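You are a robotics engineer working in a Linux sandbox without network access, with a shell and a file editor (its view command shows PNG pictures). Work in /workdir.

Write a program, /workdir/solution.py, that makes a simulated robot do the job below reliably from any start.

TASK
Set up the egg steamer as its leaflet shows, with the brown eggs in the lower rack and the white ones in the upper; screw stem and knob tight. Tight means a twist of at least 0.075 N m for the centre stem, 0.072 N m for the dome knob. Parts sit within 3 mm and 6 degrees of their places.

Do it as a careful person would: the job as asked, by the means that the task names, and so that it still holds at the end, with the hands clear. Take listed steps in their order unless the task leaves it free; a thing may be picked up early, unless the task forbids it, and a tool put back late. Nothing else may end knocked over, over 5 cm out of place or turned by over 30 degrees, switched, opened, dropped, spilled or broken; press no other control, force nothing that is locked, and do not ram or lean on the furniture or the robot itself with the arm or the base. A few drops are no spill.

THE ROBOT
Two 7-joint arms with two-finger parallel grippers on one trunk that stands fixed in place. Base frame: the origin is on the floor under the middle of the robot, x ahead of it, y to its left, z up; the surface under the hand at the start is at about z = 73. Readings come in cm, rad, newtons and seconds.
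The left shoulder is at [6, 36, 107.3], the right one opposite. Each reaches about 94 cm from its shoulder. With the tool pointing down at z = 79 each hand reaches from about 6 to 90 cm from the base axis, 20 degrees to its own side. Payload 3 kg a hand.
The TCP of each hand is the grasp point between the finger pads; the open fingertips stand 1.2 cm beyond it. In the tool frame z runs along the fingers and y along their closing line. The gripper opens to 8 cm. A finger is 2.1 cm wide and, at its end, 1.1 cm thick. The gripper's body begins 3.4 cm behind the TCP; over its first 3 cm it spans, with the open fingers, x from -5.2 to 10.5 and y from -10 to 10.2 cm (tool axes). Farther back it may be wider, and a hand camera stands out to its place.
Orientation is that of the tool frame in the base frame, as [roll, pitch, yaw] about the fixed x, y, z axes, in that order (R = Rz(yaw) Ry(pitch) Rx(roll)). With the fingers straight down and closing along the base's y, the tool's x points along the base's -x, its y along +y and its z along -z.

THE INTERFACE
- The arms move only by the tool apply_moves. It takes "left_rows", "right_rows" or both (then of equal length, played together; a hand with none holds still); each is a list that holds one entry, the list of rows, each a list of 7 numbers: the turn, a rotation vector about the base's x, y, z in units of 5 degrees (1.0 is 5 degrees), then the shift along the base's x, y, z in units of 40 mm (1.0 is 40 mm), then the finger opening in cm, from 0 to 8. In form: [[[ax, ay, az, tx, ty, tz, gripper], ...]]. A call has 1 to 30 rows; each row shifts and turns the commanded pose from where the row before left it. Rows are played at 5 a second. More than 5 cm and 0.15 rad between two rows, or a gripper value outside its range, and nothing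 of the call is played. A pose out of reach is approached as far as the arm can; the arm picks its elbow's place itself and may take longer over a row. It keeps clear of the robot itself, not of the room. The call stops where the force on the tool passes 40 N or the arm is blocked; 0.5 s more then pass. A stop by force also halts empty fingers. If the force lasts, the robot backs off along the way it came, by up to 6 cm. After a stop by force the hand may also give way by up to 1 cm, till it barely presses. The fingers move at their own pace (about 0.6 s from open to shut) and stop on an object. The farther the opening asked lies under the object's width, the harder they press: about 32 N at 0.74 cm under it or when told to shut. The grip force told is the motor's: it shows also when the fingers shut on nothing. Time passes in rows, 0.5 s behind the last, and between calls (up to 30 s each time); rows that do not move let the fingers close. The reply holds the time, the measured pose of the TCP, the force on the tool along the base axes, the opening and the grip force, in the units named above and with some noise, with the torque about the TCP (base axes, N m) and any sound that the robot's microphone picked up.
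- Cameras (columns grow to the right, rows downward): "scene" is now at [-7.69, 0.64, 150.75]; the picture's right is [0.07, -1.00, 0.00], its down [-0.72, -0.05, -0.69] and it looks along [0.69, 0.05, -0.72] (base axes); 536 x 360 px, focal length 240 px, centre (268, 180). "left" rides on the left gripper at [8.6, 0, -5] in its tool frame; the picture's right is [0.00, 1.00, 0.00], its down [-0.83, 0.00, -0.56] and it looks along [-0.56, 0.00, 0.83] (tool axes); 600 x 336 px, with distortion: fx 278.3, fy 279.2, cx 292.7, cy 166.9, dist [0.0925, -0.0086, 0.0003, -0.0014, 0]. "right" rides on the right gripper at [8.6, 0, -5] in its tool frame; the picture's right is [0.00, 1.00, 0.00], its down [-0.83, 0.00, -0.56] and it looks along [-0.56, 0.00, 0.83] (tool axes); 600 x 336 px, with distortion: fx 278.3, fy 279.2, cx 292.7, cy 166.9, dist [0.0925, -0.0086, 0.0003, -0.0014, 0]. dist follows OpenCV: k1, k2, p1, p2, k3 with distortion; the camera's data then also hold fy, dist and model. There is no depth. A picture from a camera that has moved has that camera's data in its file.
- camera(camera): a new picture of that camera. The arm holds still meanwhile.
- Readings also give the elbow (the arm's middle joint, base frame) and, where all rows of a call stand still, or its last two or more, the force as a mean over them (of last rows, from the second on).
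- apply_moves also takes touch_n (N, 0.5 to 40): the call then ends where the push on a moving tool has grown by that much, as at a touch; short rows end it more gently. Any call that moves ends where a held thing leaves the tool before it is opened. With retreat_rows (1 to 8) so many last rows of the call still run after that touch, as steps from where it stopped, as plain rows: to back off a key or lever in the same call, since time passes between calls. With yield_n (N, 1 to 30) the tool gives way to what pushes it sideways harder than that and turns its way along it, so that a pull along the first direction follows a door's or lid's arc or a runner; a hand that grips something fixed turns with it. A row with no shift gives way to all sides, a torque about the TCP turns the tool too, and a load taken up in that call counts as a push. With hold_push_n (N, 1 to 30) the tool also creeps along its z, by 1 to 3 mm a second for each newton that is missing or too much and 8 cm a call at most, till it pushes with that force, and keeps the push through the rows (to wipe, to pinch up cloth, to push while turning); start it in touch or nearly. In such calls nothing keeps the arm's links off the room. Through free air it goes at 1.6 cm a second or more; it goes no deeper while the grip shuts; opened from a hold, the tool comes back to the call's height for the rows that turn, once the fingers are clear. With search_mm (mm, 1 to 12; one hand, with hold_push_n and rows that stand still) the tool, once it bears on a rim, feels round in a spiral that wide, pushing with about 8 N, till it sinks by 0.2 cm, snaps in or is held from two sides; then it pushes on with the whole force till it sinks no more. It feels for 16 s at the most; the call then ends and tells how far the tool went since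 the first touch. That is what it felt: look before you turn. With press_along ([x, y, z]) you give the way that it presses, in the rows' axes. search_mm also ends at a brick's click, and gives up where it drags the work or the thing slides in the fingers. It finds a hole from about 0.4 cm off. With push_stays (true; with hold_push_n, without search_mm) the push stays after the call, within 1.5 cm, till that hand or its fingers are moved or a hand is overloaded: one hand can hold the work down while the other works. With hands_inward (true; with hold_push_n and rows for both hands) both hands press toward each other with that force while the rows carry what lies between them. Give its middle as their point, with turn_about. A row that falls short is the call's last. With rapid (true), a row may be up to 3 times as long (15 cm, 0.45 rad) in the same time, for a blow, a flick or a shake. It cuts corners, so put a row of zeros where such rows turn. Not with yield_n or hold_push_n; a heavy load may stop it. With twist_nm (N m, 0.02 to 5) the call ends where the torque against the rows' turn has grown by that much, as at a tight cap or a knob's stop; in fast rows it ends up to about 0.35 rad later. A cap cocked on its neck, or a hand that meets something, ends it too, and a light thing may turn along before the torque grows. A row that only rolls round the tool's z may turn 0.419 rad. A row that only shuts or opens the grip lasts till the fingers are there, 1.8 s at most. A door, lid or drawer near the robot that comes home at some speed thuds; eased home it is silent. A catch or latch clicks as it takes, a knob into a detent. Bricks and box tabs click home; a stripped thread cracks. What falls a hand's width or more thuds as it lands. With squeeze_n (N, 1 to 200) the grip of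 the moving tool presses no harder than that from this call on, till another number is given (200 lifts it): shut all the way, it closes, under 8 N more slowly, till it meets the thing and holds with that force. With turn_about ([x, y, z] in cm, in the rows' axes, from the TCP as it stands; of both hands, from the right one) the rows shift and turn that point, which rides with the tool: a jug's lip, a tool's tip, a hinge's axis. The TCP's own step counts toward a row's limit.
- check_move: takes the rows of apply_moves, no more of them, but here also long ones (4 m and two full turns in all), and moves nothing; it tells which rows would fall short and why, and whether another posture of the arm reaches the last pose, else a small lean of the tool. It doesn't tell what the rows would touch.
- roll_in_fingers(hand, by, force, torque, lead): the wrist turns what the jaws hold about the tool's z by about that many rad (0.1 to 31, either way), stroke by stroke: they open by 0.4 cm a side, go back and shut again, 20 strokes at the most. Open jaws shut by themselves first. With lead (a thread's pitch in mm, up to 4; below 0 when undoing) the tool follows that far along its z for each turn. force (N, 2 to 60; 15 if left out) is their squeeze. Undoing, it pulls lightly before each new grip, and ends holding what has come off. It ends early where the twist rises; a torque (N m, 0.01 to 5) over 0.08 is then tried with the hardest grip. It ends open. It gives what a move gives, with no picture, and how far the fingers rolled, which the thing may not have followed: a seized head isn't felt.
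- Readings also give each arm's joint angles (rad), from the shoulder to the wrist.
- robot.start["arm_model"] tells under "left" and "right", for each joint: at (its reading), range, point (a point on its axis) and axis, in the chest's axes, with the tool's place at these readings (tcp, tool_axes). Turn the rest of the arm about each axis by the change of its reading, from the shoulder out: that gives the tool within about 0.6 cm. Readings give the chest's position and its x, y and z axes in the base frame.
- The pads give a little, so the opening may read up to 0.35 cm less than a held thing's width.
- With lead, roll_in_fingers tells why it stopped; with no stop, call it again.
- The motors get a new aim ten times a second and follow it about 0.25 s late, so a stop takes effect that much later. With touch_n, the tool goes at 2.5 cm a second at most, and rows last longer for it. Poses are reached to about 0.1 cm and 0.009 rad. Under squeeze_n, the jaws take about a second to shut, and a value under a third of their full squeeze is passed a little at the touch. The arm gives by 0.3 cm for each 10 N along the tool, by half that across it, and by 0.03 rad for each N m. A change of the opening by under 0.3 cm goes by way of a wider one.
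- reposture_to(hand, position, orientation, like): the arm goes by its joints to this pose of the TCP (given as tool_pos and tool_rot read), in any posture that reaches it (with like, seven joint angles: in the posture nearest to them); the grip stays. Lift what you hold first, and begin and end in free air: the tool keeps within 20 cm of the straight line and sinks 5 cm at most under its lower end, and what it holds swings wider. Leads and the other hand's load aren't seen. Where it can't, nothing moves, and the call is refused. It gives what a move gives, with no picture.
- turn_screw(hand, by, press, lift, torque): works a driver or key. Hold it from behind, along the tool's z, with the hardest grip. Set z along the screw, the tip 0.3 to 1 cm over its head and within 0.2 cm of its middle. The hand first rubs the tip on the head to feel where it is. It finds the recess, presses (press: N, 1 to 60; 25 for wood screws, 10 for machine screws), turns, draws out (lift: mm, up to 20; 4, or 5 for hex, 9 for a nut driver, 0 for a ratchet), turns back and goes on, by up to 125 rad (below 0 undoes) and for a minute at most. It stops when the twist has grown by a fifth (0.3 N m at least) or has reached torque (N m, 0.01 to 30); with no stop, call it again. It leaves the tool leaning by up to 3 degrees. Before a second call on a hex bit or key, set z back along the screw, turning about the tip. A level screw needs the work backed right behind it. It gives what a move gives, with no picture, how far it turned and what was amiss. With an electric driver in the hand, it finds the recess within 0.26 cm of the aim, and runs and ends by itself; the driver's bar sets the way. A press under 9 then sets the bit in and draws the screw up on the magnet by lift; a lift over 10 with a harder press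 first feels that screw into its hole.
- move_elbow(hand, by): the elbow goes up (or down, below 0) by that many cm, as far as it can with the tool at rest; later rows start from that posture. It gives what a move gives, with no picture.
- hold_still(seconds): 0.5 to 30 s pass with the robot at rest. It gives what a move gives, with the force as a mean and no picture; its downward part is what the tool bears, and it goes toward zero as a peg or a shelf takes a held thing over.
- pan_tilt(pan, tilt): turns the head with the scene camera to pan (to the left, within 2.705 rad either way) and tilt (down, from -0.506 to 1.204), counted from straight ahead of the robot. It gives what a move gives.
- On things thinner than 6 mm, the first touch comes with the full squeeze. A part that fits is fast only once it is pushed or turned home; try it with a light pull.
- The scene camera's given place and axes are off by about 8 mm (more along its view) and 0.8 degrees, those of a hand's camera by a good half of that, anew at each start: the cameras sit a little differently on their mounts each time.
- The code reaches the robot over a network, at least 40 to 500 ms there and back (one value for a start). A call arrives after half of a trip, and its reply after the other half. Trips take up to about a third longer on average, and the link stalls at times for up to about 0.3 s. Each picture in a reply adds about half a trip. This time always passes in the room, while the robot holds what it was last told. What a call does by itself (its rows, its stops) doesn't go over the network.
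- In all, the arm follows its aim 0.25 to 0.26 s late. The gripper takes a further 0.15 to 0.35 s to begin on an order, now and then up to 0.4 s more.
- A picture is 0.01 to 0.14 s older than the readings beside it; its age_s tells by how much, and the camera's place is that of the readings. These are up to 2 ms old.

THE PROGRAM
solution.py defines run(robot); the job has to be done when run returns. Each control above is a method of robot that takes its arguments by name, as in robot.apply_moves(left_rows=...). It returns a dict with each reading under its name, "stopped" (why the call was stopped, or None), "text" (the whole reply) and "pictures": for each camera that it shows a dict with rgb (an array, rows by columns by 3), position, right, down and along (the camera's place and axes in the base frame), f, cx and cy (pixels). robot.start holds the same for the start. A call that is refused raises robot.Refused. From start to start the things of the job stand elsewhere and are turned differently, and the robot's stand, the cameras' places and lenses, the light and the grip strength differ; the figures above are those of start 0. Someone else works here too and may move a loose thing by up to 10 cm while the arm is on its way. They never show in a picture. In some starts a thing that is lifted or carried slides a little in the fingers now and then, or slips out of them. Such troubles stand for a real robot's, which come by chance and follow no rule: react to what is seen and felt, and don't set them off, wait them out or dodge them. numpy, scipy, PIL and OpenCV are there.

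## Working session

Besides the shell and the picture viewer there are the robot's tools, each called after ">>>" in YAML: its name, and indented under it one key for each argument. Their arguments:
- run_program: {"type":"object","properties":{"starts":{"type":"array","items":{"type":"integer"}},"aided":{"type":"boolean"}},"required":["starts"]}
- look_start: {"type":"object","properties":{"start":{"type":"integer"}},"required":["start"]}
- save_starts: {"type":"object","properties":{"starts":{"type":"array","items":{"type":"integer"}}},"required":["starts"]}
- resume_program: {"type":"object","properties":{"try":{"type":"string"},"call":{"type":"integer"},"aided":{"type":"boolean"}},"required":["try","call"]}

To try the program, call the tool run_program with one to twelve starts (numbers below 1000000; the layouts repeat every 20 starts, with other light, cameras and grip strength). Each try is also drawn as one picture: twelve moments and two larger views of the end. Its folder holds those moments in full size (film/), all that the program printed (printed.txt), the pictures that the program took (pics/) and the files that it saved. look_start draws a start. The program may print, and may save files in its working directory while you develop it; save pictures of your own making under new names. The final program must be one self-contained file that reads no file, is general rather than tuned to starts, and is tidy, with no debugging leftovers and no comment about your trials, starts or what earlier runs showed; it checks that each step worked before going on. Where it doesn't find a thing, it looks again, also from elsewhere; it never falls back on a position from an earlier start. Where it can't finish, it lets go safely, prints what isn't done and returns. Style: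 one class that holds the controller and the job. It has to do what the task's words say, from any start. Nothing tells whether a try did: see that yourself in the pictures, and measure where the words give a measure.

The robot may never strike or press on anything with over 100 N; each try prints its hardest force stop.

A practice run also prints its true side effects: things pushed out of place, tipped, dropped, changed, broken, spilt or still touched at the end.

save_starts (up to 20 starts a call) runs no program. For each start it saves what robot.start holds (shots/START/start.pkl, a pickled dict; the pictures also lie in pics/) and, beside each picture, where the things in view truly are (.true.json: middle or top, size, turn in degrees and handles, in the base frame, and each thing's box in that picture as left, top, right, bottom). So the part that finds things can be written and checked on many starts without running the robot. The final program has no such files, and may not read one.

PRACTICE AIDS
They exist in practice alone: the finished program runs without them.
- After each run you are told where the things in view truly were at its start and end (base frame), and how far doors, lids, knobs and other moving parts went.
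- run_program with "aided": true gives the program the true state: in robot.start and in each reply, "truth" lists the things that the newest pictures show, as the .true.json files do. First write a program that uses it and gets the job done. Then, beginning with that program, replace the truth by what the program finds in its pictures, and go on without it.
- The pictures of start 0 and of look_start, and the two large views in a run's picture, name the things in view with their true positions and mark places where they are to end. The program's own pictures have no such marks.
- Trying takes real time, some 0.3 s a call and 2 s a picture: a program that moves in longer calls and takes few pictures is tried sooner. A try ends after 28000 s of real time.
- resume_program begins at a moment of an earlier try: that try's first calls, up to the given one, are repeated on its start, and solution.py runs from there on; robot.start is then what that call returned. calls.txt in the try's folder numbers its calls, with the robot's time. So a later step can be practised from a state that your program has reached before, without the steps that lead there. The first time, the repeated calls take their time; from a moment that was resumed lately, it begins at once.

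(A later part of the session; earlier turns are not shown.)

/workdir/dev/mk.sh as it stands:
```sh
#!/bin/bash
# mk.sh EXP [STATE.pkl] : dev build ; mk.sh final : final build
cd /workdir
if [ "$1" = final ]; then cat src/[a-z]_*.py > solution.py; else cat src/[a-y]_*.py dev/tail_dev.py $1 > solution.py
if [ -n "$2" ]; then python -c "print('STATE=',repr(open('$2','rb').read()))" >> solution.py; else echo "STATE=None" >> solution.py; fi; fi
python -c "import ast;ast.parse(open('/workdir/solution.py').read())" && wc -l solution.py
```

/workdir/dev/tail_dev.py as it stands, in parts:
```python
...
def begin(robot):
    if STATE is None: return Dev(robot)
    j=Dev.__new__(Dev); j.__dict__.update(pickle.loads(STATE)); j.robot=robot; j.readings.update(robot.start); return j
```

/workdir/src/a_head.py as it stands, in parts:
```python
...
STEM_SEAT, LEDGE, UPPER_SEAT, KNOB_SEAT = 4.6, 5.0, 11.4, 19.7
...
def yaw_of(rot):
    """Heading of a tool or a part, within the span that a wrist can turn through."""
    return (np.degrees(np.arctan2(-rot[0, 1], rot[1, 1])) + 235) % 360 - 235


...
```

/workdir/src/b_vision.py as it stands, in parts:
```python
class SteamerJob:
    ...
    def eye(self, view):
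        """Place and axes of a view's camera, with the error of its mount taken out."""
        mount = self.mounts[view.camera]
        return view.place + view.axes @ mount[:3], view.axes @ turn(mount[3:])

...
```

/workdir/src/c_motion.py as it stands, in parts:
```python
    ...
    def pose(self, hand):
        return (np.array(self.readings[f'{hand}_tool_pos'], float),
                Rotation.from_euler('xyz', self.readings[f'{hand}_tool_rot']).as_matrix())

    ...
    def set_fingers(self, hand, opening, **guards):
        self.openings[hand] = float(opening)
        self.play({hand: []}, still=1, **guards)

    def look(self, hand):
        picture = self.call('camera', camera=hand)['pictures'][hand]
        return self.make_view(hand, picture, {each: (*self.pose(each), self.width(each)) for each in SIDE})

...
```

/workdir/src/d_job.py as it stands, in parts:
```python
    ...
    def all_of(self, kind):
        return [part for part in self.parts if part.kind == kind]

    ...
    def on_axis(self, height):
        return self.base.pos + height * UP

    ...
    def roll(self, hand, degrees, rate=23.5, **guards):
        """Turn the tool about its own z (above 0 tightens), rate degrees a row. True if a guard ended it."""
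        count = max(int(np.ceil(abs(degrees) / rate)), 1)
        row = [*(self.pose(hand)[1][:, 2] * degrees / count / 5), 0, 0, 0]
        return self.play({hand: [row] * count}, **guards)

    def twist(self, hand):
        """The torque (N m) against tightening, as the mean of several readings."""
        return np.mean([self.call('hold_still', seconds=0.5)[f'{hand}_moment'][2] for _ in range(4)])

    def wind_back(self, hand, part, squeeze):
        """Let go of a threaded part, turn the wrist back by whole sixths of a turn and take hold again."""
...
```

```bash
cd /workdir; cp -r src src_027; sed -n '/rack1 done/,/knob done/p' runs/027_start0/printed.txt | grep -v -e 'stroke' -e ' grip ' | cut -c1-185
```

```text
=== rack1 done at call 135 t 256.4 cpu 38 q [0.3, -0.1, -0.2, 2.2, 0.5, 0.8, -1.3] [0.6, 0.6, -0.0, 1.8, 2.4, 0.2, -2.5]
[138 v28 t269] there brown d [-0.11, 0.18, 0.04] tilt 0.0 yaw 0 sh 0.88/97 err[-0.1, 0.1, 0.1] T(tilt 0 yaw 0 foot 74.6) | base err[0.0, -0.1, 0.1] T(tilt 0 yaw 0 foot 74.6) 
[143 v28 t279] took 0.0 brown  p [53.37, -8.78, 78.27] yaw -45 F [-0.4, 0.9, 0.6] Mz 0.0 w 4.05 8.5
[147 v29 t289] load brown d [-0.02, 0.1, 0.04] tilt 0.4 yaw -70 sh 0.61/79 err[-0.0, -0.0, 0.2] T(tilt 0 yaw -70 foot 79.3) | base [69.06, 4.56, 74.28] 0.75
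[151 v29 t294] lower 4.424 False h 4.46 p [72.48, 7.62, 82.26] yaw -115 F [-0.2, 0.8, -0.6] Mz 0.01 w 4.05 8.4
[152 v29 t296] lower 3.424 True h 4.21 p [72.55, 7.59, 82.01] yaw -115 F [-0.1, -0.9, 0.3] Mz 0.04 w 4.05 8.6
[157 v30 t309] there brown d [-0.07, 0.1, 0.02] tilt 0.0 yaw -0 sh 0.92/98 err[-0.1, 0.0, 0.1] T(tilt 0 yaw 0 foot 74.6) | base err[0.0, -0.0, 0.1] T(tilt 0 yaw 0 foot 74.6) 
[162 v30 t319] took 0.0 brown  p [60.36, -8.8, 78.28] yaw -35 F [-0.2, -0.3, 0.8] Mz -0.03 w 4.15 9.1
[166 v31 t326] load brown d [-0.0, -0.01, 0.07] tilt 0.3 yaw -13 sh 0.66/87 err[-0.0, -0.0, 0.2] T(tilt 0 yaw -13 foot 79.4) | base [69.15, 4.53, 74.29] 0.85
[170 v32 t331] load brown d [0.03, -0.01, -0.08] tilt 0.1 yaw -13 sh 0.66/85 err[0.1, -0.1, 0.2] T(tilt 0 yaw -13 foot 78.9) | base [69.14, 4.55, 74.29] 0.86
[174 v32 t338] lower 3.424 True h 3.98 p [66.23, 7.95, 81.84] yaw -48 F [0.2, 0.5, 0.0] Mz -0.03 w 4.15 8.8
[180 v33 t352] there brown d [0.0, -0.14, -0.05] tilt 0.0 yaw -0 sh 0.95/87 err[0.0, -0.2, 0.1] T(tilt 0 yaw 0 foot 74.6) | base err[0.0, -0.0, 0.1] T(tilt 0 yaw 0 foot 74.6) 
[185 v33 t361] took 0.0 brown  p [67.55, -9.15, 78.21] yaw 80 F [0.6, 0.3, 0.2] Mz -0.01 w 4.09 9.2
[189 v34 t368] load brown d [-0.0, -0.05, -0.07] tilt 0.3 yaw 35 sh 0.69/65 err[0.0, -0.1, 0.1] T(tilt 0 yaw 35 foot 79.4) | base [69.18, 4.49, 74.27] 0.82
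[193 v35 t372] load brown d [0.01, 0.1, -0.06] tilt 0.3 yaw 35 sh 0.69/64 err[0.0, 0.1, 0.0] T(tilt 1 yaw 35 foot 79.1) | base [69.2, 4.51, 74.26] 0.84
[197 v35 t378] lower 4.424 False h 4.47 p [72.26, 1.18, 82.35] yaw 115 F [0.2, 0.2, -0.6] Mz 0.01 w 4.09 8.7
[198 v35 t379] lower 3.424 True h 4.13 p [72.28, 1.11, 82.01] yaw 115 F [-1.5, 0.5, -0.4] Mz 0.0 w 4.09 8.9
[203 v36 t388] there brown d [-0.05, -0.17, -0.06] tilt 0.0 yaw -0 sh 0.95/92 err[-0.0, -0.2, 0.1] T(tilt 0 yaw 0 foot 74.6) | base err[0.0, -0.0, 0.1] T(tilt 0 yaw 0 foot 74.6) 
[205 v36 t394] took 0.0 brown  p [74.47, -9.08, 78.25] yaw 70 F [0.6, -0.8, 0.2] Mz -0.02 w 4.08 7.5
[209 v37 t401] load brown d [0.1, -0.01, -0.13] tilt 0.1 yaw -29 sh 0.74/72 err[0.1, -0.1, 0.1] T(tilt 0 yaw -29 foot 79.3) | base [69.13, 4.48, 74.26] 0.87
[213 v37 t408] lower 3.424 True h 3.90 p [65.86, 1.56, 81.83] yaw 42 F [1.1, 0.3, -0.1] Mz 0.03 w 4.08 8.3
[222 v40 t421] inspect brown d [0.09, -0.15, -0.14] tilt 6.2 yaw 36 sh 0.62/155 err[0.1, -0.0, 0.1] T(tilt 5 yaw 38 foot 77.9) | base [69.1, 4.47, 74.27] err[0.0, -0.1, 0.1] T(tilt 0 ya
[222 v40 t421] inspect brown d [-0.14, -0.02, -0.26] tilt 0.9 yaw -70 sh 0.81/118 err[-0.0, -0.0, 0.1] T(tilt 2 yaw -71 foot 78.1) | base [69.1, 4.47, 74.27] err[0.0, -0.1, 0.1] T(tilt 
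[222 v40 t421] inspect brown d [-0.07, -0.11, 0.07] tilt 1.9 yaw -28 sh 0.70/194 err[0.0, -0.1, 0.1] T(tilt 0 yaw -29 foot 78.1) | base [69.11, 4.47, 74.28] err[0.0, -0.1, 0.1] T(tilt 0
[222 v40 t421] inspect brown d [-0.31, 0.8, 0.03] tilt 12.8 yaw -12 sh 0.57/191 err[-0.1, 0.2, 0.1] T(tilt 0 yaw -12 foot 78.1) | base [69.11, 4.48, 74.28] err[0.0, -0.1, 0.1] T(tilt 0 
=== brown done at call 222 t 421.2 cpu 60 q [0.4, -0.1, -0.6, 2.3, -0.0, 0.9, -0.2] [1.2, 0.9, -0.8, 1.2, 0.5, 1.2, 1.3]
[226 v41 t435] there riser d [0.04, 0.0, -0.0] tilt 0.0 yaw 0 sh 0.58/192 err[0.1, 0.0, 0.2] T(tilt 0 yaw 0 foot 74.2) | base err[0.0, 0.0, 0.2] T(tilt 0 yaw 0 foot 74.2) 
[230 v41 t442] took 0.0 riser  p [76.22, 42.22, 79.97] yaw -30 F [1.0, 0.2, 0.2] Mz 0.08 w 0.8 31.8
[236 v43 t453] load riser d [-0.06, 0.62, -0.76] tilt 5.6 yaw 27 sh 0.75/177 err[0.1, -0.1, 0.0] T(tilt 6 yaw 25 foot 88.2) | base [69.13, 4.48, 74.28] 0.67
[236 v43 t453] tilt 12.0 0 h 15.00 p [69.42, 11.44, 95.7] yaw -3 F [-0.2, 0.4, -0.9] Mz 0.02 w 0.73 31.6
[239 v45 t457] load riser d [0.05, 0.18, -0.06] tilt 11.8 yaw 26 sh 0.74/172 err[0.1, 0.0, -0.0] T(tilt 11 yaw 24 foot 86.8) | base [69.16, 4.48, 74.28] 0.71
[244 v47 t464] load riser d [0.05, -0.0, 0.06] tilt 12.0 yaw 26 sh 0.76/165 err[0.1, 0.0, 0.0] T(tilt 11 yaw 25 foot 84.7) | base [69.15, 4.48, 74.29] 0.67
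[250 v49 t472] load riser d [-0.04, -0.04, -0.06] tilt 11.6 yaw 26 sh 0.84/152 err[0.1, -0.0, 0.1] T(tilt 11 yaw 25 foot 80.3) | base [69.12, 4.49, 74.29] 0.68
[255 v51 t478] load riser d [0.02, -0.05, 0.02] tilt 12.2 yaw 26 sh 0.82/153 err[0.1, -0.1, 0.1] T(tilt 11 yaw 25 foot 79.8) | base [69.13, 4.5, 74.3] 0.67
[259 v51 t487] lower 6.214 True h 6.73 p [68.36, 11.7, 86.63] yaw -4 F [0.6, -0.9, -1.3] Mz 0.05 w 0.73 31.9
[261 v53 t487] load riser d [0.02, 0.09, -0.05] tilt 12.5 yaw 26 sh 0.84/151 err[0.1, -0.1, 0.0] T(tilt 12 yaw 25 foot 78.9) | base [69.14, 4.5, 74.3] 0.70
[266 v55 t493] inspect riser d [0.18, 0.18, -0.11] tilt 0.7 yaw 26 sh 0.71/368 err[0.1, 0.0, 0.0] T(tilt 0 yaw 26 foot 79.2) | base [69.13, 4.51, 74.29] err[0.0, -0.1, 0.1] T(tilt 0 yaw
=== riser done at call 266 t 492.9 cpu 68 q [0.8, 0.4, -0.3, 2.3, 0.2, -0.2, 0.2] [0.5, 0.0, -0.2, 2.1, 0.5, 0.8, -1.1]
[269 v56 t501] there rack d [0.15, 0.12, -0.12] tilt 0.1 yaw -0 sh 0.48/666 err[0.2, 0.1, -0.0] T(tilt 0 yaw 0 foot 74.2) | base err[0.0, -0.0, 0.1] T(tilt 0 yaw 0 foot 74.2) 
[274 v56 t512] took 0.0 rack  p [72.11, -28.67, 80.32] yaw 46 F [0.3, -0.1, 0.1] Mz -0.04 w 2.27 23.6
[279 v58 t522] load rack d [0.04, -0.08, -0.13] tilt 0.4 yaw -3 sh 0.62/1094 err[-0.0, -0.1, -0.0] T(tilt 0 yaw -3 foot 96.3) | base [69.04, 4.4, 74.3] 0.57
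[284 v60 t527] load rack d [-0.04, -0.05, -0.01] tilt 0.3 yaw -3 sh 0.65/1087 err[-0.0, -0.1, -0.0] T(tilt 0 yaw -3 foot 95.6) | base [69.04, 4.4, 74.3] 0.55
[288 v60 t536] lower 20.0 False h 19.80 p [68.81, 4.07, 100.24] yaw 43 F [0.2, 0.1, -0.3] Mz 0.0 w 2.27 23.7
[289 v60 t538] lower 18.3 False h 18.44 p [68.86, 4.1, 98.88] yaw 43 F [-0.5, -0.3, -0.3] Mz -0.01 w 2.27 23.4
[290 v60 t541] lower 16.8 False h 16.81 p [68.81, 4.12, 97.25] yaw 43 F [0.5, 2.4, 0.2] Mz -0.02 w 2.27 23.7
[291 v60 t545] lower 12.0 False h 11.98 p [68.85, 4.16, 92.42] yaw 43 F [-1.9, 2.9, -1.1] Mz 0.04 w 2.27 24.1
[292 v60 t547] lower 11.1 True h 11.31 p [68.81, 4.15, 91.75] yaw 43 F [-0.4, 0.0, 0.1] Mz -0.02 w 2.27 23.5
[297 v62 t552] inspect rack d [0.09, 0.0, -0.09] tilt 0.3 yaw -3 sh 0.74/972 err[0.0, -0.1, 0.0] T(tilt 0 yaw -3 foot 85.6) | base [69.02, 4.38, 74.29] err[-0.1, -0.2, 0.1] T(tilt 0 yaw
=== rack2 done at call 297 t 552.0 cpu 72 q [0.5, -0.1, -0.4, 2.2, 0.5, 0.8, -1.2] [0.7, 0.5, -0.1, 1.8, 2.2, 0.2, -2.2]
[300 v63 t564] there white d [-0.09, 0.19, 0.08] tilt 0.0 yaw -0 sh 0.91/100 err[-0.1, 0.1, 0.2] T(tilt 0 yaw 0 foot 74.6) | base err[0.0, -0.1, 0.1] T(tilt 0 yaw 0 foot 74.6) 
[304 v63 t572] took 0.0 white  p [53.34, -15.65, 78.23] yaw -45 F [0.1, 0.6, -0.2] Mz -0.02 w 4.08 8.1
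[308 v64 t581] load white d [0.07, 0.14, 0.01] tilt 0.0 yaw -70 sh 0.93/76 err[0.1, 0.0, 0.2] T(tilt 1 yaw -70 foot 85.9) | base [69.07, 4.54, 74.3] 0.62
[312 v65 t586] load white d [-0.01, -0.02, -0.01] tilt 0.0 yaw -70 sh 0.89/76 err[0.0, 0.1, 0.2] T(tilt 1 yaw -70 foot 85.3) | base [69.08, 4.52, 74.32] 0.62
[316 v65 t592] lower 10.816 False h 10.81 p [72.44, 7.43, 88.65] yaw -115 F [0.6, -0.3, -1.3] Mz -0.01 w 4.08 8.1
[317 v65 t594] lower 9.816 True h 10.32 p [72.45, 7.43, 88.16] yaw -115 F [0.4, -0.1, 0.4] Mz -0.03 w 4.08 8.1
[322 v66 t606] there white d [-0.13, 0.16, 0.08] tilt 0.0 yaw -0 sh 0.95/98 err[-0.1, 0.1, 0.2] T(tilt 0 yaw 0 foot 74.6) | base err[0.0, -0.1, 0.1] T(tilt 0 yaw 0 foot 74.6) 
[325 v66 t613] took 0.0 white  p [60.39, -15.66, 78.21] yaw -45 F [-1.5, 0.7, -0.5] Mz 0.0 w 4.05 8.7
[329 v67 t621] load white d [-0.17, 0.19, 0.1] tilt 0.3 yaw -3 sh 0.92/72 err[-0.1, 0.1, 0.2] T(tilt 0 yaw -3 foot 85.9) | base [69.07, 4.48, 74.32] 0.65
[333 v68 t625] load white d [-0.01, 0.01, 0.01] tilt 0.4 yaw -3 sh 0.83/72 err[-0.1, 0.1, 0.3] T(tilt 0 yaw -3 foot 85.4) | base [69.08, 4.5, 74.31] 0.68
[337 v68 t632] lower 9.816 True h 10.66 p [66.45, 7.63, 88.36] yaw -48 F [-0.3, 0.7, -0.5] Mz -0.02 w 4.05 9.0
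[338 v68 t634] ease [-0.6, 0.47, -0.0] 0 h 10.67 p [66.45, 7.63, 88.37] yaw -48 F [-0.1, 0.4, 0.0] Mz 0.01 w 4.05 9.2
[339 v68 t635] lower 9.816 True h 10.65 p [66.44, 7.63, 88.35] yaw -48 F [-0.4, 1.5, -0.6] Mz 0.02 w 4.05 9.0
[340 v68 t637] ease [-0.93, 0.77, -0.0] 0 h 10.65 p [66.45, 7.63, 88.35] yaw -48 F [-0.3, 1.0, 0.1] Mz -0.01 w 4.05 8.7
[342 v68 t640] ease [-0.45, 0.77, -0.0] 0 h 10.65 p [66.45, 7.63, 88.35] yaw -48 F [-1.1, 0.7, 0.3] Mz 0.01 w 4.05 9.2
[343 v68 t641] lower 9.816 True h 10.48 p [66.28, 7.63, 88.18] yaw -48 F [-1.3, 0.4, -1.2] Mz 0.01 w 4.05 9.5
[349 v69 t654] there white d [-0.1, -0.07, 0.01] tilt 0.0 yaw -0 sh 0.92/93 err[-0.1, -0.1, 0.1] T(tilt 0 yaw 0 foot 74.6) | base err[0.0, -0.1, 0.1] T(tilt 0 yaw 0 foot 74.6) 
[354 v69 t663] took 0.0 white  p [67.44, -15.9, 78.31] yaw 45 F [0.8, 0.0, 0.5] Mz 0.01 w 4.06 8.8
[358 v70 t671] load white d [0.03, -0.09, -0.05] tilt 0.2 yaw 70 sh 0.90/63 err[0.1, -0.1, 0.1] T(tilt 1 yaw 70 foot 85.8) | base [69.12, 4.45, 74.31] 0.63
[362 v71 t675] load white d [-0.0, 0.09, -0.09] tilt 0.4 yaw 70 sh 0.94/63 err[0.1, -0.0, -0.1] T(tilt 1 yaw 70 foot 85.4) | base [69.13, 4.46, 74.32] 0.65
[366 v71 t681] lower 10.816 False h 10.80 p [72.14, 1.15, 88.86] yaw 115 F [0.0, -0.6, -0.5] Mz 0.0 w 4.06 8.8
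[367 v71 t684] lower 9.816 True h 10.21 p [72.13, 1.2, 88.27] yaw 115 F [0.4, 0.3, 0.7] Mz 0.0 w 4.06 8.6
[372 v72 t693] there white d [-0.13, -0.09, -0.04] tilt 0.0 yaw 0 sh 0.95/93 err[-0.1, -0.1, 0.1] T(tilt 0 yaw 0 foot 74.6) | base err[0.1, -0.1, 0.1] T(tilt 0 yaw 0 foot 74.6) 
[377 v72 t702] took 0.0 white  p [74.42, -15.89, 78.22] yaw 45 F [-0.1, -0.4, 0.1] Mz 0.01 w 4.04 9.3
[381 v73 t709] load white d [0.0, -0.09, -0.11] tilt 0.6 yaw -3 sh 0.96/67 err[0.0, -0.1, 0.0] T(tilt 1 yaw -4 foot 85.9) | base [69.07, 4.42, 74.32] 0.56
[385 v74 t714] load white d [0.0, 0.05, -0.01] tilt 0.1 yaw -3 sh 0.92/63 err[-0.0, -0.1, 0.1] T(tilt 0 yaw -3 foot 85.6) | base [69.06, 4.42, 74.32] 0.51
[389 v74 t720] lower 10.816 False h 10.80 p [65.84, 1.56, 88.75] yaw 42 F [0.1, 0.5, -0.3] Mz -0.01 w 4.04 9.5
[390 v74 t722] lower 9.816 True h 10.23 p [65.85, 1.53, 88.18] yaw 42 F [0.2, 1.5, 1.0] Mz 0.0 w 4.04 9.1
[399 v77 t735] inspect white d [-0.14, -0.11, -0.0] tilt 2.9 yaw -70 sh 0.80/120 err[0.0, -0.1, 0.1] T(tilt 2 yaw -68 foot 84.5) | base [69.08, 4.45, 74.33] err[-0.0, -0.2, 0.2] T(tilt 
[399 v77 t735] inspect white d [0.3, -0.19, -0.13] tilt 4.3 yaw -3 sh 0.74/191 err[0.1, -0.1, 0.2] T(tilt 1 yaw -2 foot 84.5) | base [69.07, 4.45, 74.34] err[-0.0, -0.2, 0.2] T(tilt 0 y
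[399 v77 t735] inspect white d [0.04, -0.18, 0.1] tilt 3.5 yaw 70 sh 0.86/154 err[0.0, -0.1, 0.1] T(tilt 1 yaw 70 foot 84.5) | base [69.07, 4.45, 74.34] err[-0.0, -0.2, 0.2] T(tilt 0 ya
[399 v77 t735] inspect white d [0.06, -0.26, 0.1] tilt 4.0 yaw -3 sh 0.80/188 err[0.1, -0.1, 0.2] T(tilt 0 yaw -3 foot 84.6) | base [69.07, 4.45, 74.34] err[-0.0, -0.2, 0.2] T(tilt 0 ya
=== white done at call 399 t 735.1 cpu 95 q [0.5, -0.1, -0.7, 2.3, -0.1, 0.9, -0.2] [1.0, 0.7, -0.5, 1.1, 0.3, 1.3, 1.4]
[402 v78 t747] there dome d [-0.01, 0.03, -0.05] tilt 0.0 yaw -0 sh 1.00/54 err[-0.0, 0.0, 0.1] T(tilt 0 yaw 0 foot 74.2) | base err[-0.0, -0.0, 0.2] T(tilt 0 yaw 0 foot 74.2) 
[407 v78 t756] took 0.0 dome  p [55.37, 36.02, 82.63] yaw -30 F [0.3, -0.6, 0.1] Mz -0.04 w 2.76 25.2
[413 v80 t768] load dome d [0.02, 0.0, -0.09] tilt 0.3 yaw -0 sh 0.91/55 err[0.1, 0.0, 0.0] T(tilt 0 yaw 0 foot 91.3) | base [69.09, 4.5, 74.34] 0.58
[418 v82 t775] load dome d [-0.0, 0.01, 0.03] tilt 0.3 yaw -0 sh 0.90/52 err[0.1, 0.1, 0.1] T(tilt 0 yaw 0 foot 88.4) | base [69.08, 4.5, 74.34] 0.54
[422 v82 t784] lower 12.9 False h 12.90 p [68.99, 4.48, 95.62] yaw -30 F [0.7, 1.2, -1.7] Mz 0.05 w 2.76 25.2
[423 v82 t786] lower 12.0 False h 12.05 p [68.97, 4.53, 94.77] yaw -30 F [2.3, 0.3, -0.4] Mz -0.02 w 2.76 24.7
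[424 v82 t788] lower 11.1 True h 11.33 p [69.04, 4.48, 94.05] yaw -30 F [-0.7, 0.8, 0.1] Mz 0.01 w 2.76 25.2
[429 v84 t792] inspect dome d [-0.01, -0.05, -0.11] tilt 0.0 yaw -0 sh 0.94/77 err[-0.0, 0.0, 0.1] T(tilt 0 yaw 0 foot 85.6) | base [69.06, 4.49, 74.35] err[-0.0, -0.1, 0.2] T(tilt 0 ya
=== dome done at call 429 t 792.2 cpu 100 q [0.7, 0.6, -0.3, 1.5, 0.2, 1.1, -0.2] [1.2, -0.1, -0.9, 2.1, 0.4, 0.8, -1.0]
[431 v85 t798] there knob d [-0.0, 0.03, -0.0] tilt 0.0 yaw -0 sh 0.49/72 err[0.0, -0.0, 0.1] T(tilt 0 yaw 0 foot 74.2) | base err[0.0, -0.0, 0.1] T(tilt 0 yaw 0 foot 74.2) 
[435 v85 t806] took 0.0 knob  p [59.03, 19.42, 75.84] yaw -30 F [0.2, 0.0, -0.5] Mz 0.03 w 3.16 19.4
[441 v87 t814] load knob d [0.01, 0.0, -0.0] tilt 0.4 yaw 0 sh 0.85/75 err[-0.0, 0.0, 0.1] T(tilt 0 yaw 0 foot 95.7) | base [69.03, 4.49, 74.35] 0.55
[445 v87 t824] lower 20.1 True h 20.23 p [69.14, 4.54, 96.11] yaw -30 F [1.5, -0.4, -0.2] Mz 0.01 w 3.15 18.9
[447 v87 t827] ease [0.28, 0.25, -0.0] 0 h 20.23 p [69.16, 4.56, 96.11] yaw -30 F [0.0, 0.4, -0.2] Mz -0.01 w 3.14 7.9
[448 v87 t829] back 0.0 0 h 20.30 p [69.11, 4.53, 96.18] yaw 87 F [0.6, 1.2, 0.2] Mz -0.01 w 3.05 4.6
[449 v87 t831] lower 20.004 True h 20.30 p [69.12, 4.54, 96.18] yaw 88 F [0.1, 0.1, -0.1] Mz 0.0 w 3.05 4.8
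[450 v87 t836] first 0.0 0 h 20.21 p [69.15, 4.52, 96.09] yaw -214 F [-0.2, 1.6, 1.3] Mz 0.01 w 3.04 4.1
[451 v87 t837] pull 20.214 0 h 20.21 p [69.14, 4.53, 96.09] yaw -214 F [0.5, 0.5, 0.2] Mz 0.04 w 3.03 4.0
[516 v87 t971] home 0.0 False  p [68.98, 4.56, 95.55] yaw -13 F [0.3, 4.1, -0.2] Mz 0.01 w 3.02 9.2
[524 v87 t982] twist 0.002 0  p [69.09, 4.49, 95.63] yaw 47 F [0.2, 0.0, 1.0] Mz 0.01 w 3.14 9.8
[525 v87 t984] slow 0.0 True  p [69.09, 4.49, 95.63] yaw 47 F [0.3, 0.7, 1.2] Mz -0.02 w 3.14 9.7
[525 v87 t984] tight 0.0 left  p [69.09, 4.49, 95.63] yaw 47 F [0.3, 0.7, 1.2] Mz -0.02 w 3.14 9.7
[530 v89 t988] inspect knob d [0.18, 0.03, -0.17] tilt 0.0 yaw 0 sh 1.00/97 err[0.1, 0.0, -0.0] T(tilt 0 yaw -31 foot 93.9) | base [69.03, 4.48, 74.35] err[-0.1, -0.0, 0.2] T(tilt 0 yaw
=== knob done at call 530 t 988.4 cpu 105 q [0.5, 0.5, -0.0, 1.4, 0.0, 1.2, -0.1] [1.2, -0.0, -0.8, 2.1, 0.4, 0.8, -1.0]
```

View /workdir/runs/027_start0/film.png

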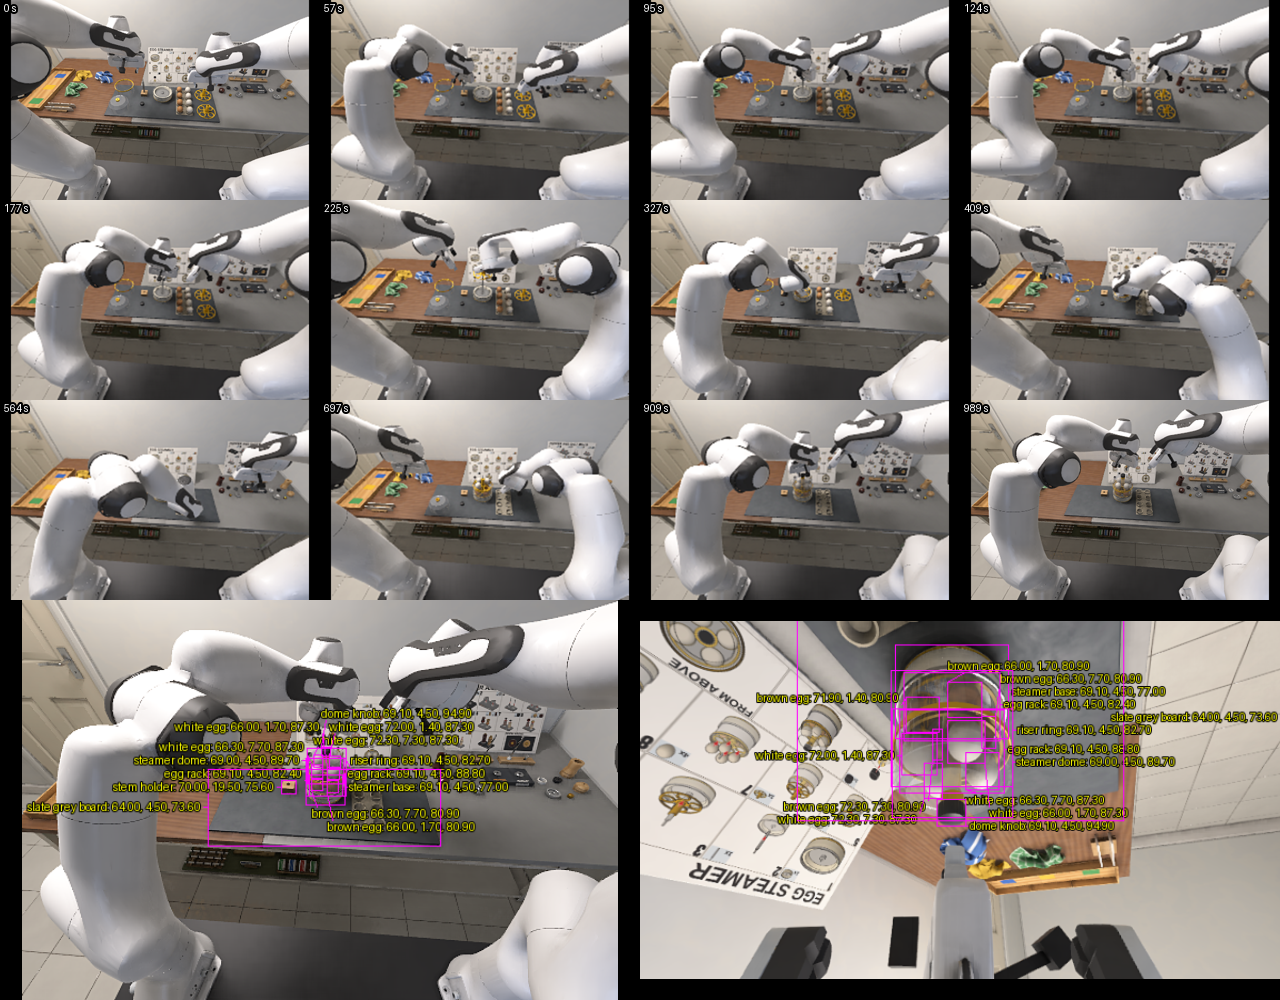

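```bash
cd /workdir && grep -n -e SETBACK -e found -e inspect -e '!' runs/027_start5/printed.txt | cut -c1-250; sed -n '/SETBACK the brown/,+8p' runs/027_start5/printed.txt | cut -c1-200; for s in 1 2; do grep -e 'inspect [bw]' -e 'lower .* True' -e '!' runs/027_start$s/printed.txt | cut -c1-130; done; grep -n 'stroke\|home\|slow' runs/027_start1/printed.txt | tail -4 | cut -c1-150
```

```text
28:[99 v19 t181] inspect stem d [-0.02, 0.02, 0.04] tilt 0.1 yaw -0 sh 0.86/216 err[0.0, 0.1, 0.0] T(tilt 0 yaw 0 foot 78.8) | base [69.06, 4.5, 74.24] err[0.1, 0.0, 0.1] T(tilt 0 yaw 0 foot 74.2)
40:[131 v27 t235] inspect rack d [-0.04, -0.01, 0.02] tilt 0.4 yaw -1 sh 0.74/801 err[-0.1, -0.1, 0.1] T(tilt 0 yaw -1 foot 79.2) | base [69.01, 4.45, 74.23] err[0.0, -0.1, 0.1] T(tilt 0 yaw 0 foot 74.2)
68:[225 v41 t400] inspect brown d [0.67, -0.25, -0.08] tilt 11.3 yaw 33 sh 0.60/161 err[0.1, -0.1, 0.1] T(tilt 2 yaw 35 foot 78.1) | base [69.07, 4.56, 74.15] err[0.1, 0.1, -0.0] T(tilt 0 yaw 0 foot 74.2)
69:[225 v41 t400] inspect brown d [-0.57, 0.79, 0.11] tilt 15.4 yaw -2 sh 0.49/201 err[-0.1, 0.3, 0.1] T(tilt 1 yaw -1 foot 78.1) | base [69.07, 4.57, 74.15] err[0.1, 0.1, 0.0] T(tilt 0 yaw 0 foot 74.2)
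70:[225 v41 t400] inspect brown d [0.01, 0.05, -0.2] tilt 1.5 yaw -25 sh 0.60/213 err[0.0, 0.0, 0.1] T(tilt 2 yaw -25 foot 78.1) | base [69.07, 4.56, 74.15] err[0.1, 0.1, 0.0] T(tilt 0 yaw 0 foot 74.2)
71:[225 v41 t400] inspect brown d [0.0, -0.03, -0.0] tilt 2.2 yaw -70 sh 0.80/122 err[0.1, 0.1, 0.1] T(tilt 1 yaw -70 foot 78.1) | base [69.07, 4.56, 74.16] err[0.1, 0.1, 0.0] T(tilt 0 yaw 0 foot 74.2)
83:[269 v56 t466] inspect riser d [-0.04, 0.05, 0.04] tilt 0.1 yaw 27 sh 0.69/376 err[0.0, 0.0, 0.1] T(tilt 0 yaw 26 foot 79.2) | base [69.08, 4.57, 74.21] err[0.1, 0.1, 0.1] T(tilt 0 yaw 0 foot 74.2)
95:[304 v63 t526] inspect rack d [0.05, 0.04, -0.0] tilt 0.5 yaw -0 sh 0.74/898 err[-0.0, -0.0, 0.0] T(tilt 0 yaw 0 foot 85.6) | base [69.04, 4.48, 74.21] err[0.0, -0.0, 0.1] T(tilt 0 yaw 0 foot 74.2)
118:[385 v76 t673] inspect white d [-0.21, -0.08, -0.03] tilt 1.2 yaw -70 sh 0.84/128 err[-0.0, 0.0, 0.1] T(tilt 1 yaw -69 foot 84.5) | base [69.07, 4.6, 74.16] err[0.1, 0.1, 0.0] T(tilt 0 yaw 0 foot 74.2)
119:[385 v76 t673] inspect white d [-0.05, -0.11, 0.07] tilt 0.3 yaw 0 sh 0.89/203 err[-0.0, 0.1, 0.1] T(tilt 2 yaw 1 foot 84.5) | base [69.07, 4.6, 74.17] err[0.1, 0.1, 0.0] T(tilt 0 yaw 0 foot 74.2)
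120:[385 v76 t673] inspect white d [0.04, -0.04, 0.06] tilt 2.7 yaw 75 sh 0.84/150 err[-0.0, 0.0, 0.1] T(tilt 0 yaw 75 foot 84.5) | base [69.07, 4.6, 74.18] err[0.1, 0.1, 0.0] T(tilt 0 yaw 0 foot 74.2)
121:[385 v76 t673] inspect white d [0.09, -0.08, -0.06] tilt 0.5 yaw 0 sh 0.94/214 err[0.0, 0.1, 0.1] T(tilt 2 yaw 0 foot 84.5) | base [69.06, 4.6, 74.18] err[0.1, 0.1, 0.0] T(tilt 0 yaw 0 foot 74.2)
125:SETBACK the dome has left the fingers
127:   ! 395 apply_moves ['stopped in row 2 (left hand): the held thing left the tool; the commanded pose is now the measured one']
155:    print('SETBACK',e); j.mark('setback'); j.recover()
[43 v19 t89] lower 4.7 True h 5.04 p [68.9, 4.58, 92.42] yaw -30 F [0.3, -1.1, 0.4] Mz -0.01 w 1.27 26.1
[47 v19 t96] lower 4.797 True h 5.09 p [69.05, 4.57, 92.47] yaw 80 F [0.6, -0.2, -0.1] Mz 0.03 w 1.3 11.1
[129 v27 t260] lower 4.7 True h 4.91 p [68.75, 4.38, 85.24] yaw 45 F [0.6, -1.1, 0.1] Mz 0.03 w 2.28 25.9
[155 v32 t312] lower 3.464 True h 4.02 p [72.15, 7.92, 81.77] yaw -115 F [-0.1, 0.3, 0.8] Mz 0.02 w 4.06 10.0
[175 v35 t354] lower 3.464 True h 4.06 p [65.97, 7.81, 81.76] yaw -45 F [-0.9, 0.0, -1.0] Mz -0.01 w 4.07 10.0
[198 v38 t398] lower 3.464 True h 4.04 p [72.13, 1.57, 81.78] yaw 115 F [-1.1, -1.9, -1.0] Mz 0.03 w 4.07 9.4
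[216 v40 t433] lower 3.464 True h 4.24 p [66.16, 1.62, 81.95] yaw 45 F [-0.4, -0.2, -0.2] Mz -0.02 w 4.11 7.7
[225 v43 t447] inspect brown d [-0.42, 0.94, 0.06] tilt 16.7 yaw 1 sh 0.52/188 err[-0.1, 0.3, 0.1] T(tilt 0 yaw 1 foot 78.2) | bas
[225 v43 t447] inspect brown d [0.56, -0.11, -0.02] tilt 8.7 yaw 34 sh 0.55/157 err[0.2, -0.1, 0.1] T(tilt 1 yaw 35 foot 78.1) | b
[225 v43 t447] inspect brown d [0.07, 0.04, -0.04] tilt 1.9 yaw -70 sh 0.78/117 err[-0.0, 0.0, 0.1] T(tilt 1 yaw -69 foot 78.1) | 
[225 v43 t447] inspect brown d [-0.15, 0.01, -0.26] tilt 0.8 yaw -25 sh 0.62/193 err[0.0, 0.1, 0.1] T(tilt 1 yaw -24 foot 78.1) | 
[254 v52 t507] lower 6.361 True h 6.64 p [67.9, 11.65, 86.26] yaw -2 F [0.6, 0.5, -1.7] Mz 0.0 w 0.74 26.1
[286 v61 t569] lower 11.1 True h 11.33 p [68.9, 4.36, 91.69] yaw 45 F [0.5, 0.0, 1.2] Mz 0.0 w 2.29 25.7
[310 v66 t618] lower 9.836 True h 10.43 p [72.27, 7.85, 88.07] yaw -115 F [-0.5, -1.8, -0.4] Mz 0.02 w 4.05 9.9
[330 v69 t658] lower 9.836 True h 10.40 p [66.01, 7.69, 88.12] yaw -45 F [-0.1, 0.0, 0.8] Mz 0.01 w 4.06 10.2
[352 v72 t701] lower 9.836 True h 10.42 p [72.14, 1.49, 88.16] yaw 115 F [-0.2, -0.5, 0.2] Mz 0.0 w 4.04 10.2
[374 v75 t740] lower 9.836 True h 10.47 p [65.98, 1.6, 88.27] yaw 45 F [-0.3, -0.4, -0.7] Mz 0.02 w 4.06 10.1
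[383 v78 t755] inspect white d [-0.12, -0.13, -0.07] tilt 0.6 yaw -70 sh 0.85/119 err[0.0, -0.0, 0.1] T(tilt 2 yaw -69 foot 84.5) 
[383 v78 t755] inspect white d [0.07, -0.03, 0.02] tilt 0.9 yaw 0 sh 0.88/188 err[0.0, -0.0, 0.2] T(tilt 1 yaw 1 foot 84.5) | base
[383 v78 t755] inspect white d [0.08, -0.06, -0.07] tilt 0.8 yaw 0 sh 0.95/202 err[0.1, 0.0, 0.2] T(tilt 2 yaw 0 foot 84.5) | base
[383 v78 t755] inspect white d [-0.01, 0.14, -0.03] tilt 0.7 yaw 70 sh 0.85/152 err[0.0, -0.0, 0.2] T(tilt 1 yaw 70 foot 84.5) | b
[408 v83 t814] lower 11.1 True h 11.34 p [69.06, 4.48, 94.0] yaw -30 F [0.7, -0.2, -0.6] Mz 0.0 w 2.74 26.4
[430 v88 t854] lower 20.1 True h 20.45 p [69.02, 4.65, 96.32] yaw -30 F [0.0, 0.1, -0.7] Mz -0.02 w 3.13 17.3
[436 v88 t864] lower 20.081 True h 20.38 p [69.08, 4.58, 96.25] yaw 86 F [0.0, -0.5, -0.6] Mz -0.02 w 3.13 6.3
[35 v17 t68] lower 4.7 True h 4.83 p [69.04, 4.51, 92.33] yaw -30 F [-2.4, 0.6, -0.1] Mz 0.0 w 1.32 23.8
[43 v17 t79] lower 4.647 True h 4.91 p [69.06, 4.58, 92.41] yaw 78 F [2.8, -1.5, 0.0] Mz 0.0 w 1.34 12.3
[127 v25 t218] lower 16.8 True h 16.92 p [68.72, 3.82, 97.22] yaw 42 F [-1.0, 1.6, -1.5] Mz 0.06 w 2.24 22.1
[132 v25 t225] lower 16.8 True h 17.57 p [68.75, 3.85, 97.87] yaw 41 F [-0.4, 1.4, 0.5] Mz -0.05 w 2.24 22.6
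[137 v25 t231] lower 16.8 True h 17.31 p [68.75, 3.92, 97.61] yaw 41 F [-0.7, 2.1, -1.6] Mz 0.0 w 2.24 22.6
[144 v25 t248] lower 4.7 True h 4.97 p [68.65, 3.9, 85.27] yaw 42 F [0.0, 0.1, 0.7] Mz 0.01 w 2.24 22.4
[167 v30 t289] lower 3.432 True h 3.87 p [72.38, 7.42, 81.68] yaw -115 F [-0.2, -1.0, -0.6] Mz 0.0 w 4.11 10.8
[188 v33 t326] lower 3.432 True h 4.04 p [66.1, 7.88, 81.85] yaw -50 F [0.9, -1.2, 0.9] Mz -0.02 w 4.15 9.5
[212 v36 t365] lower 3.432 True h 3.82 p [71.93, 0.86, 81.7] yaw 115 F [0.1, 1.1, 0.0] Mz 0.0 w 4.11 10.2
[230 v38 t394] lower 3.432 True h 3.98 p [65.51, 1.38, 81.82] yaw 40 F [1.7, 1.2, -0.5] Mz -0.01 w 4.05 10.5
[239 v41 t406] inspect brown d [0.11, 0.1, 0.05] tilt 0.9 yaw -65 sh 0.82/121 err[-0.1, -0.0, 0.0] T(tilt 1 yaw -66 foot 78.1) | b
[239 v41 t406] inspect brown d [0.31, -0.22, 0.13] tilt 5.5 yaw 35 sh 0.56/169 err[-0.0, -0.0, 0.1] T(tilt 1 yaw 35 foot 78.1) | b
[239 v41 t406] inspect brown d [-0.08, -0.09, -0.04] tilt 1.7 yaw -34 sh 0.68/200 err[-0.1, 0.0, 0.1] T(tilt 1 yaw -36 foot 78.1) 
[239 v41 t406] inspect brown d [-0.4, 0.45, -0.07] tilt 9.5 yaw 5 sh 0.52/183 err[-0.2, 0.2, 0.1] T(tilt 1 yaw 4 foot 78.1) | base
[275 v52 t464] lower 6.197 True h 6.28 p [68.81, 11.15, 86.14] yaw -7 F [-0.3, -1.3, -0.1] Mz 0.03 w 0.71 38.8
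[304 v61 t510] lower 16.8 True h 17.48 p [68.73, 3.76, 97.85] yaw 42 F [-0.7, 0.6, 0.2] Mz 0.03 w 2.24 22.9
[309 v61 t517] lower 16.8 True h 17.67 p [68.85, 3.67, 98.04] yaw 42 F [0.0, 0.5, -0.3] Mz -0.01 w 2.24 22.6
[314 v61 t523] lower 16.8 True h 17.44 p [68.71, 3.84, 97.81] yaw 42 F [0.6, -0.7, 0.2] Mz 0.04 w 2.24 22.8
[321 v61 t536] lower 11.1 True h 11.27 p [68.67, 3.83, 91.64] yaw 42 F [0.0, 1.2, 0.7] Mz 0.04 w 2.24 22.5
[343 v66 t577] lower 9.802 True h 10.28 p [72.49, 7.2, 87.98] yaw -115 F [0.0, -0.7, -0.1] Mz 0.01 w 4.1 9.0
[366 v69 t616] lower 9.802 True h 10.56 p [66.06, 7.89, 88.44] yaw -50 F [0.2, -0.6, 0.6] Mz -0.02 w 4.09 9.7
[388 v72 t652] lower 9.802 True h 10.37 p [71.86, 0.83, 88.09] yaw 115 F [-0.3, -0.7, -1.2] Mz 0.01 w 4.12 9.7
[406 v75 t682] lower 9.802 True h 10.21 p [65.48, 1.46, 88.13] yaw 40 F [0.4, 0.6, 0.7] Mz 0.0 w 4.1 8.9
[415 v78 t694] inspect white d [-0.05, -0.11, 0.03] tilt 2.0 yaw -65 sh 0.91/122 err[-0.1, 0.0, 0.1] T(tilt 1 yaw -66 foot 84.5) |
[415 v78 t694] inspect white d [0.03, -0.12, -0.21] tilt 2.1 yaw -9 sh 0.81/187 err[-0.1, -0.0, 0.1] T(tilt 0 yaw -8 foot 84.5) | 
[415 v78 t694] inspect white d [-0.1, -0.0, -0.05] tilt 0.4 yaw 75 sh 0.90/162 err[-0.1, 0.0, 0.1] T(tilt 1 yaw 75 foot 84.5) | ba
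[415 v78 t694] inspect white d [-0.05, -0.2, 0.13] tilt 2.2 yaw -10 sh 0.90/202 err[-0.0, -0.0, 0.1] T(tilt 0 yaw -10 foot 84.5) |
[438 v83 t742] lower 11.1 True h 11.36 p [69.26, 4.13, 93.97] yaw -30 F [-0.5, 0.0, 0.8] Mz -0.01 w 2.73 23.2
[455 v88 t770] lower 20.1 True h 20.54 p [69.1, 4.24, 96.39] yaw -30 F [-1.0, 0.1, 0.1] Mz 0.01 w 3.14 17.9
[459 v88 t777] lower 20.261 True h 20.29 p [69.07, 4.23, 96.14] yaw 84 F [-0.4, -0.1, -0.6] Mz 0.0 w 3.15 7.0
149:[487 v88 t971] stroke 240.087 False  p [69.06, 4.66, 95.7] yaw -220 F [0.1, 0.6, 0.3] Mz 0.02 w 3.18 5.7
151:[494 v88 t985] stroke 241.175 True  p [69.08, 4.61, 95.7] yaw -211 F [-1.1, -0.5, -0.2] Mz -0.06 w 3.05 4.4
152:[498 v88 t998] home 0.0 False  p [69.1, 4.6, 95.67] yaw -11 F [-0.5, 1.6, 0.9] Mz 0.1 w 3.16 10.8
154:[506 v88 t1011] slow 0.0 True  p [69.09, 4.62, 95.67] yaw 45 F [-0.2, -0.5, 0.2] Mz -0.09 w 3.0 12.1
```

```bash
cd /workdir && cat > dev/e41.py <<'E'
def run(robot):
    j=begin(robot); h='left'; j.grip=None
    knob=j.all_of('knob')[0]; knob.pos=j.on_axis(KNOB_SEAT); knob.pos[:2]=j.pose(h)[0][:2]; knob.rot=np.eye(3)
    def ty():
        j.save=False; j.look('right')
        return {t['name'][-4:]:(t['yaw']+90,t['foot_top_z'][0]) for t in j.truth if t['name'] in('dome knob','steamer base','centre stem','steamer dome')}
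    print('start',ty())
    j.openings[h]=0
    j.wind_back(h,knob,25)
    print('wound',ty(),j.readings['left_finger_force'])
    for T in (0.03,0.05,0.07,0.09,0.11,0.13,0.16,0.2):
        y0=yaw_of(j.pose(h)[1])
        s=j.roll(h,30,1,twist_nm=T)
        tw=j.twist(h); y1=yaw_of(j.pose(h)[1])
        j.set_fingers(h,4.1); print('T',T,s,'turned %.1f held %.3f'%(y0-y1,tw),ty()); j.set_fingers(h,0,squeeze_n=25)
    for T in (0.03,0.05,0.07,0.09,0.11,0.13):
        y0=yaw_of(j.pose(h)[1])
        s=j.roll(h,-8,1,twist_nm=T)
        tw=j.twist(h); y1=yaw_of(j.pose(h)[1])
        j.set_fingers(h,4.1); print('undo T',T,s,'turned %.1f held %.3f'%(y0-y1,tw),ty()); j.set_fingers(h,0,squeeze_n=25)
E
dev/mk.sh dev/e41.py runs/027_start1/state_dome.pkl
```

```text
1249 solution.py
```

>>> resume_program:
  try: "027_start1"
  call: 494
  aided: true

```text
start 1: the program ran to its end; ended at 1144 s after 120 calls; force stops 0; side effects: steamer knob is still touched; picture: runs/028_start1/film.png
truly, at the start (base frame, cm): steamer base middle [69.0, 4.5, 77.0], turned -90.0 degrees; egg rack middle [72.4, -28.3, 77.4], turned -90.0 degrees; brown egg middle [53.5, -8.9, 77.4], turned -90.0 degrees; brown egg middle [60.5, -8.9, 77.4], turned -90.0 degrees; brown egg middle [67.5, -8.9, 77.4], turned -90.0 degrees; brown egg middle [74.5, -8.9, 77.4], turned -90.0 degrees; egg rack middle [55.6, -28.3, 77.4], turned -90.0 degrees; white egg middle [53.5, -15.7, 77.4], turned -90.0 degrees; white egg middle [60.5, -15.7, 77.4], turned -90.0 degrees; white egg middle [67.5, -15.7, 77.4], turned -90.0 degrees; white egg middle [74.5, -15.7, 77.4], turned -90.0 degrees; riser ring middle [72.6, 36.0, 77.7], turned -90.0 degrees; steamer dome middle [55.4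, 36.0, 78.3], turned -90.0 degrees; centre stem middle [70.0, 19.5, 82.5], turned -90.0 degrees; dome knob middle [59.0, 19.5, 75.2], turned -90.0 degrees; pulp egg holder middle [64.0, -12.3, 75.1], turned -90.0 degrees
truly, at the end (base frame, cm): steamer base middle [69.1, 4.6, 77.0], turned -91.0 degrees; egg rack middle [69.2, 4.6, 88.8], turned -90.0 degrees; brown egg middle [72.2, 7.5, 80.9], turned -160.0 degrees; brown egg middle [66.2, 7.7, 80.9], turned -88.0 degrees; brown egg middle [72.1, 1.6, 80.9], turned -53.0 degrees; brown egg middle [66.1, 1.7, 80.9], turned -113.0 degrees; egg rack middle [69.1, 4.6, 82.4], turned -91.0 degrees; white egg middle [72.1, 7.6, 87.3], turned -160.0 degrees; white egg middle [66.2, 7.6, 87.3], turned -87.0 degrees; white egg middle [72.2, 1.6, 87.3], turned -21.0 degrees; white egg middle [66.1, 1.5, 87.3], turned -92.0 degrees; riser ring middle [69.2, 4.6, 82.7], turned -63.0 degrees; steamer dome middle [69.1, 4.5, 89.7], turned -90.0 degrees; centre stem middle [69.1, 4.6, 86.9], turned -91.0 degrees; dome knob middle [69.1, 4.6, 94.9], turned -18.0 degrees; slate grey board middle [64.0, 4.5, 73.6], turned -90.0 degrees
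start {'base': (-1.0, 74.2), 'dome': (0.0, 85.6), 'stem': (-1.0, 78.8), 'knob': (116.0, 93.9)}
wound {'base': (-1.0, 74.2), 'dome': (0.0, 85.6), 'stem': (-1.0, 78.8), 'knob': (116.0, 93.9)} 25.8
T 0.03 True turned 0.6 held -0.007 {'base': (-1.0, 74.2), 'dome': (0.0, 85.6), 'stem': (-1.0, 78.8), 'knob': (116.0, 93.9)}
T 0.05 True turned 1.8 held -0.020 {'base': (-1.0, 74.2), 'dome': (0.0, 85.6), 'stem': (-1.0, 78.8), 'knob': (114.0, 93.9)}
T 0.07 True turned 5.5 held -0.020 {'base': (-1.0, 74.2), 'dome': (0.0, 85.6), 'stem': (-1.0, 78.8), 'knob': (108.0, 93.9)}
T 0.09 True turned 6.1 held 0.022 {'base': (-1.0, 74.2), 'dome': (0.0, 85.6), 'stem': (-1.0, 78.8), 'knob': (102.0, 93.9)}
T 0.11 True turned 9.0 held -0.010 {'base': (-1.0, 74.2), 'dome': (0.0, 85.6), 'stem': (-1.0, 78.8), 'knob': (93.0, 93.9)}
T 0.13 True turned 3.3 held -0.028 {'base': (-1.0, 74.2), 'dome': (0.0, 85.6), 'stem': (-1.0, 78.8), 'knob': (90.0, 93.9)}
T 0.16 True turned 3.9 held -0.025 {'base': (-1.0, 74.2), 'dome': (0.0, 85.6), 'stem': (-1.0, 78.8), 'knob': (86.0, 93.9)}
T 0.2 True turned 15.6 held -0.040 {'base': (-1.0, 74.2), 'dome': (0.0, 85.6), 'stem': (-1.0, 78.8), 'knob': (71.0, 93.9)}
undo T 0.03 True turned -0.2 held 0.048 {'base': (-1.0, 74.2), 'dome': (0.0, 85.6), 'stem': (-1.0, 78.8), 'knob': (71.0, 93.9)}
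undo T 0.05 True turned 0.0 held 0.045 {'base': (-1.0, 74.2), 'dome': (0.0, 85.6), 'stem': (-1.0, 78.8), 'knob': (71.0, 93.9)}
undo T 0.07 True turned -0.1 held 0.020 {'base': (-1.0, 74.2), 'dome': (0.0, 85.6), 'stem': (-1.0, 78.8), 'knob': (71.0, 93.9)}
undo T 0.09 True turned -0.2 held 0.042 {'base': (-1.0, 74.2), 'dome': (0.0, 85.6), 'stem': (-1.0, 78.8), 'knob': (71.0, 93.9)}
undo T 0.11 True turned -0.2 held 0.043 {'base': (-1.0, 74.2), 'dome': (0.0, 85.6), 'stem': (-1.0, 78.8), 'knob': (72.0, 93.9)}
undo T 0.13 True turned -0.5 held -0.010 {'base': (-1.0, 74.2), 'dome': (0.0, 85.6), 'stem': (-1.0, 78.8), 'knob': (72.0, 93.9)}
```

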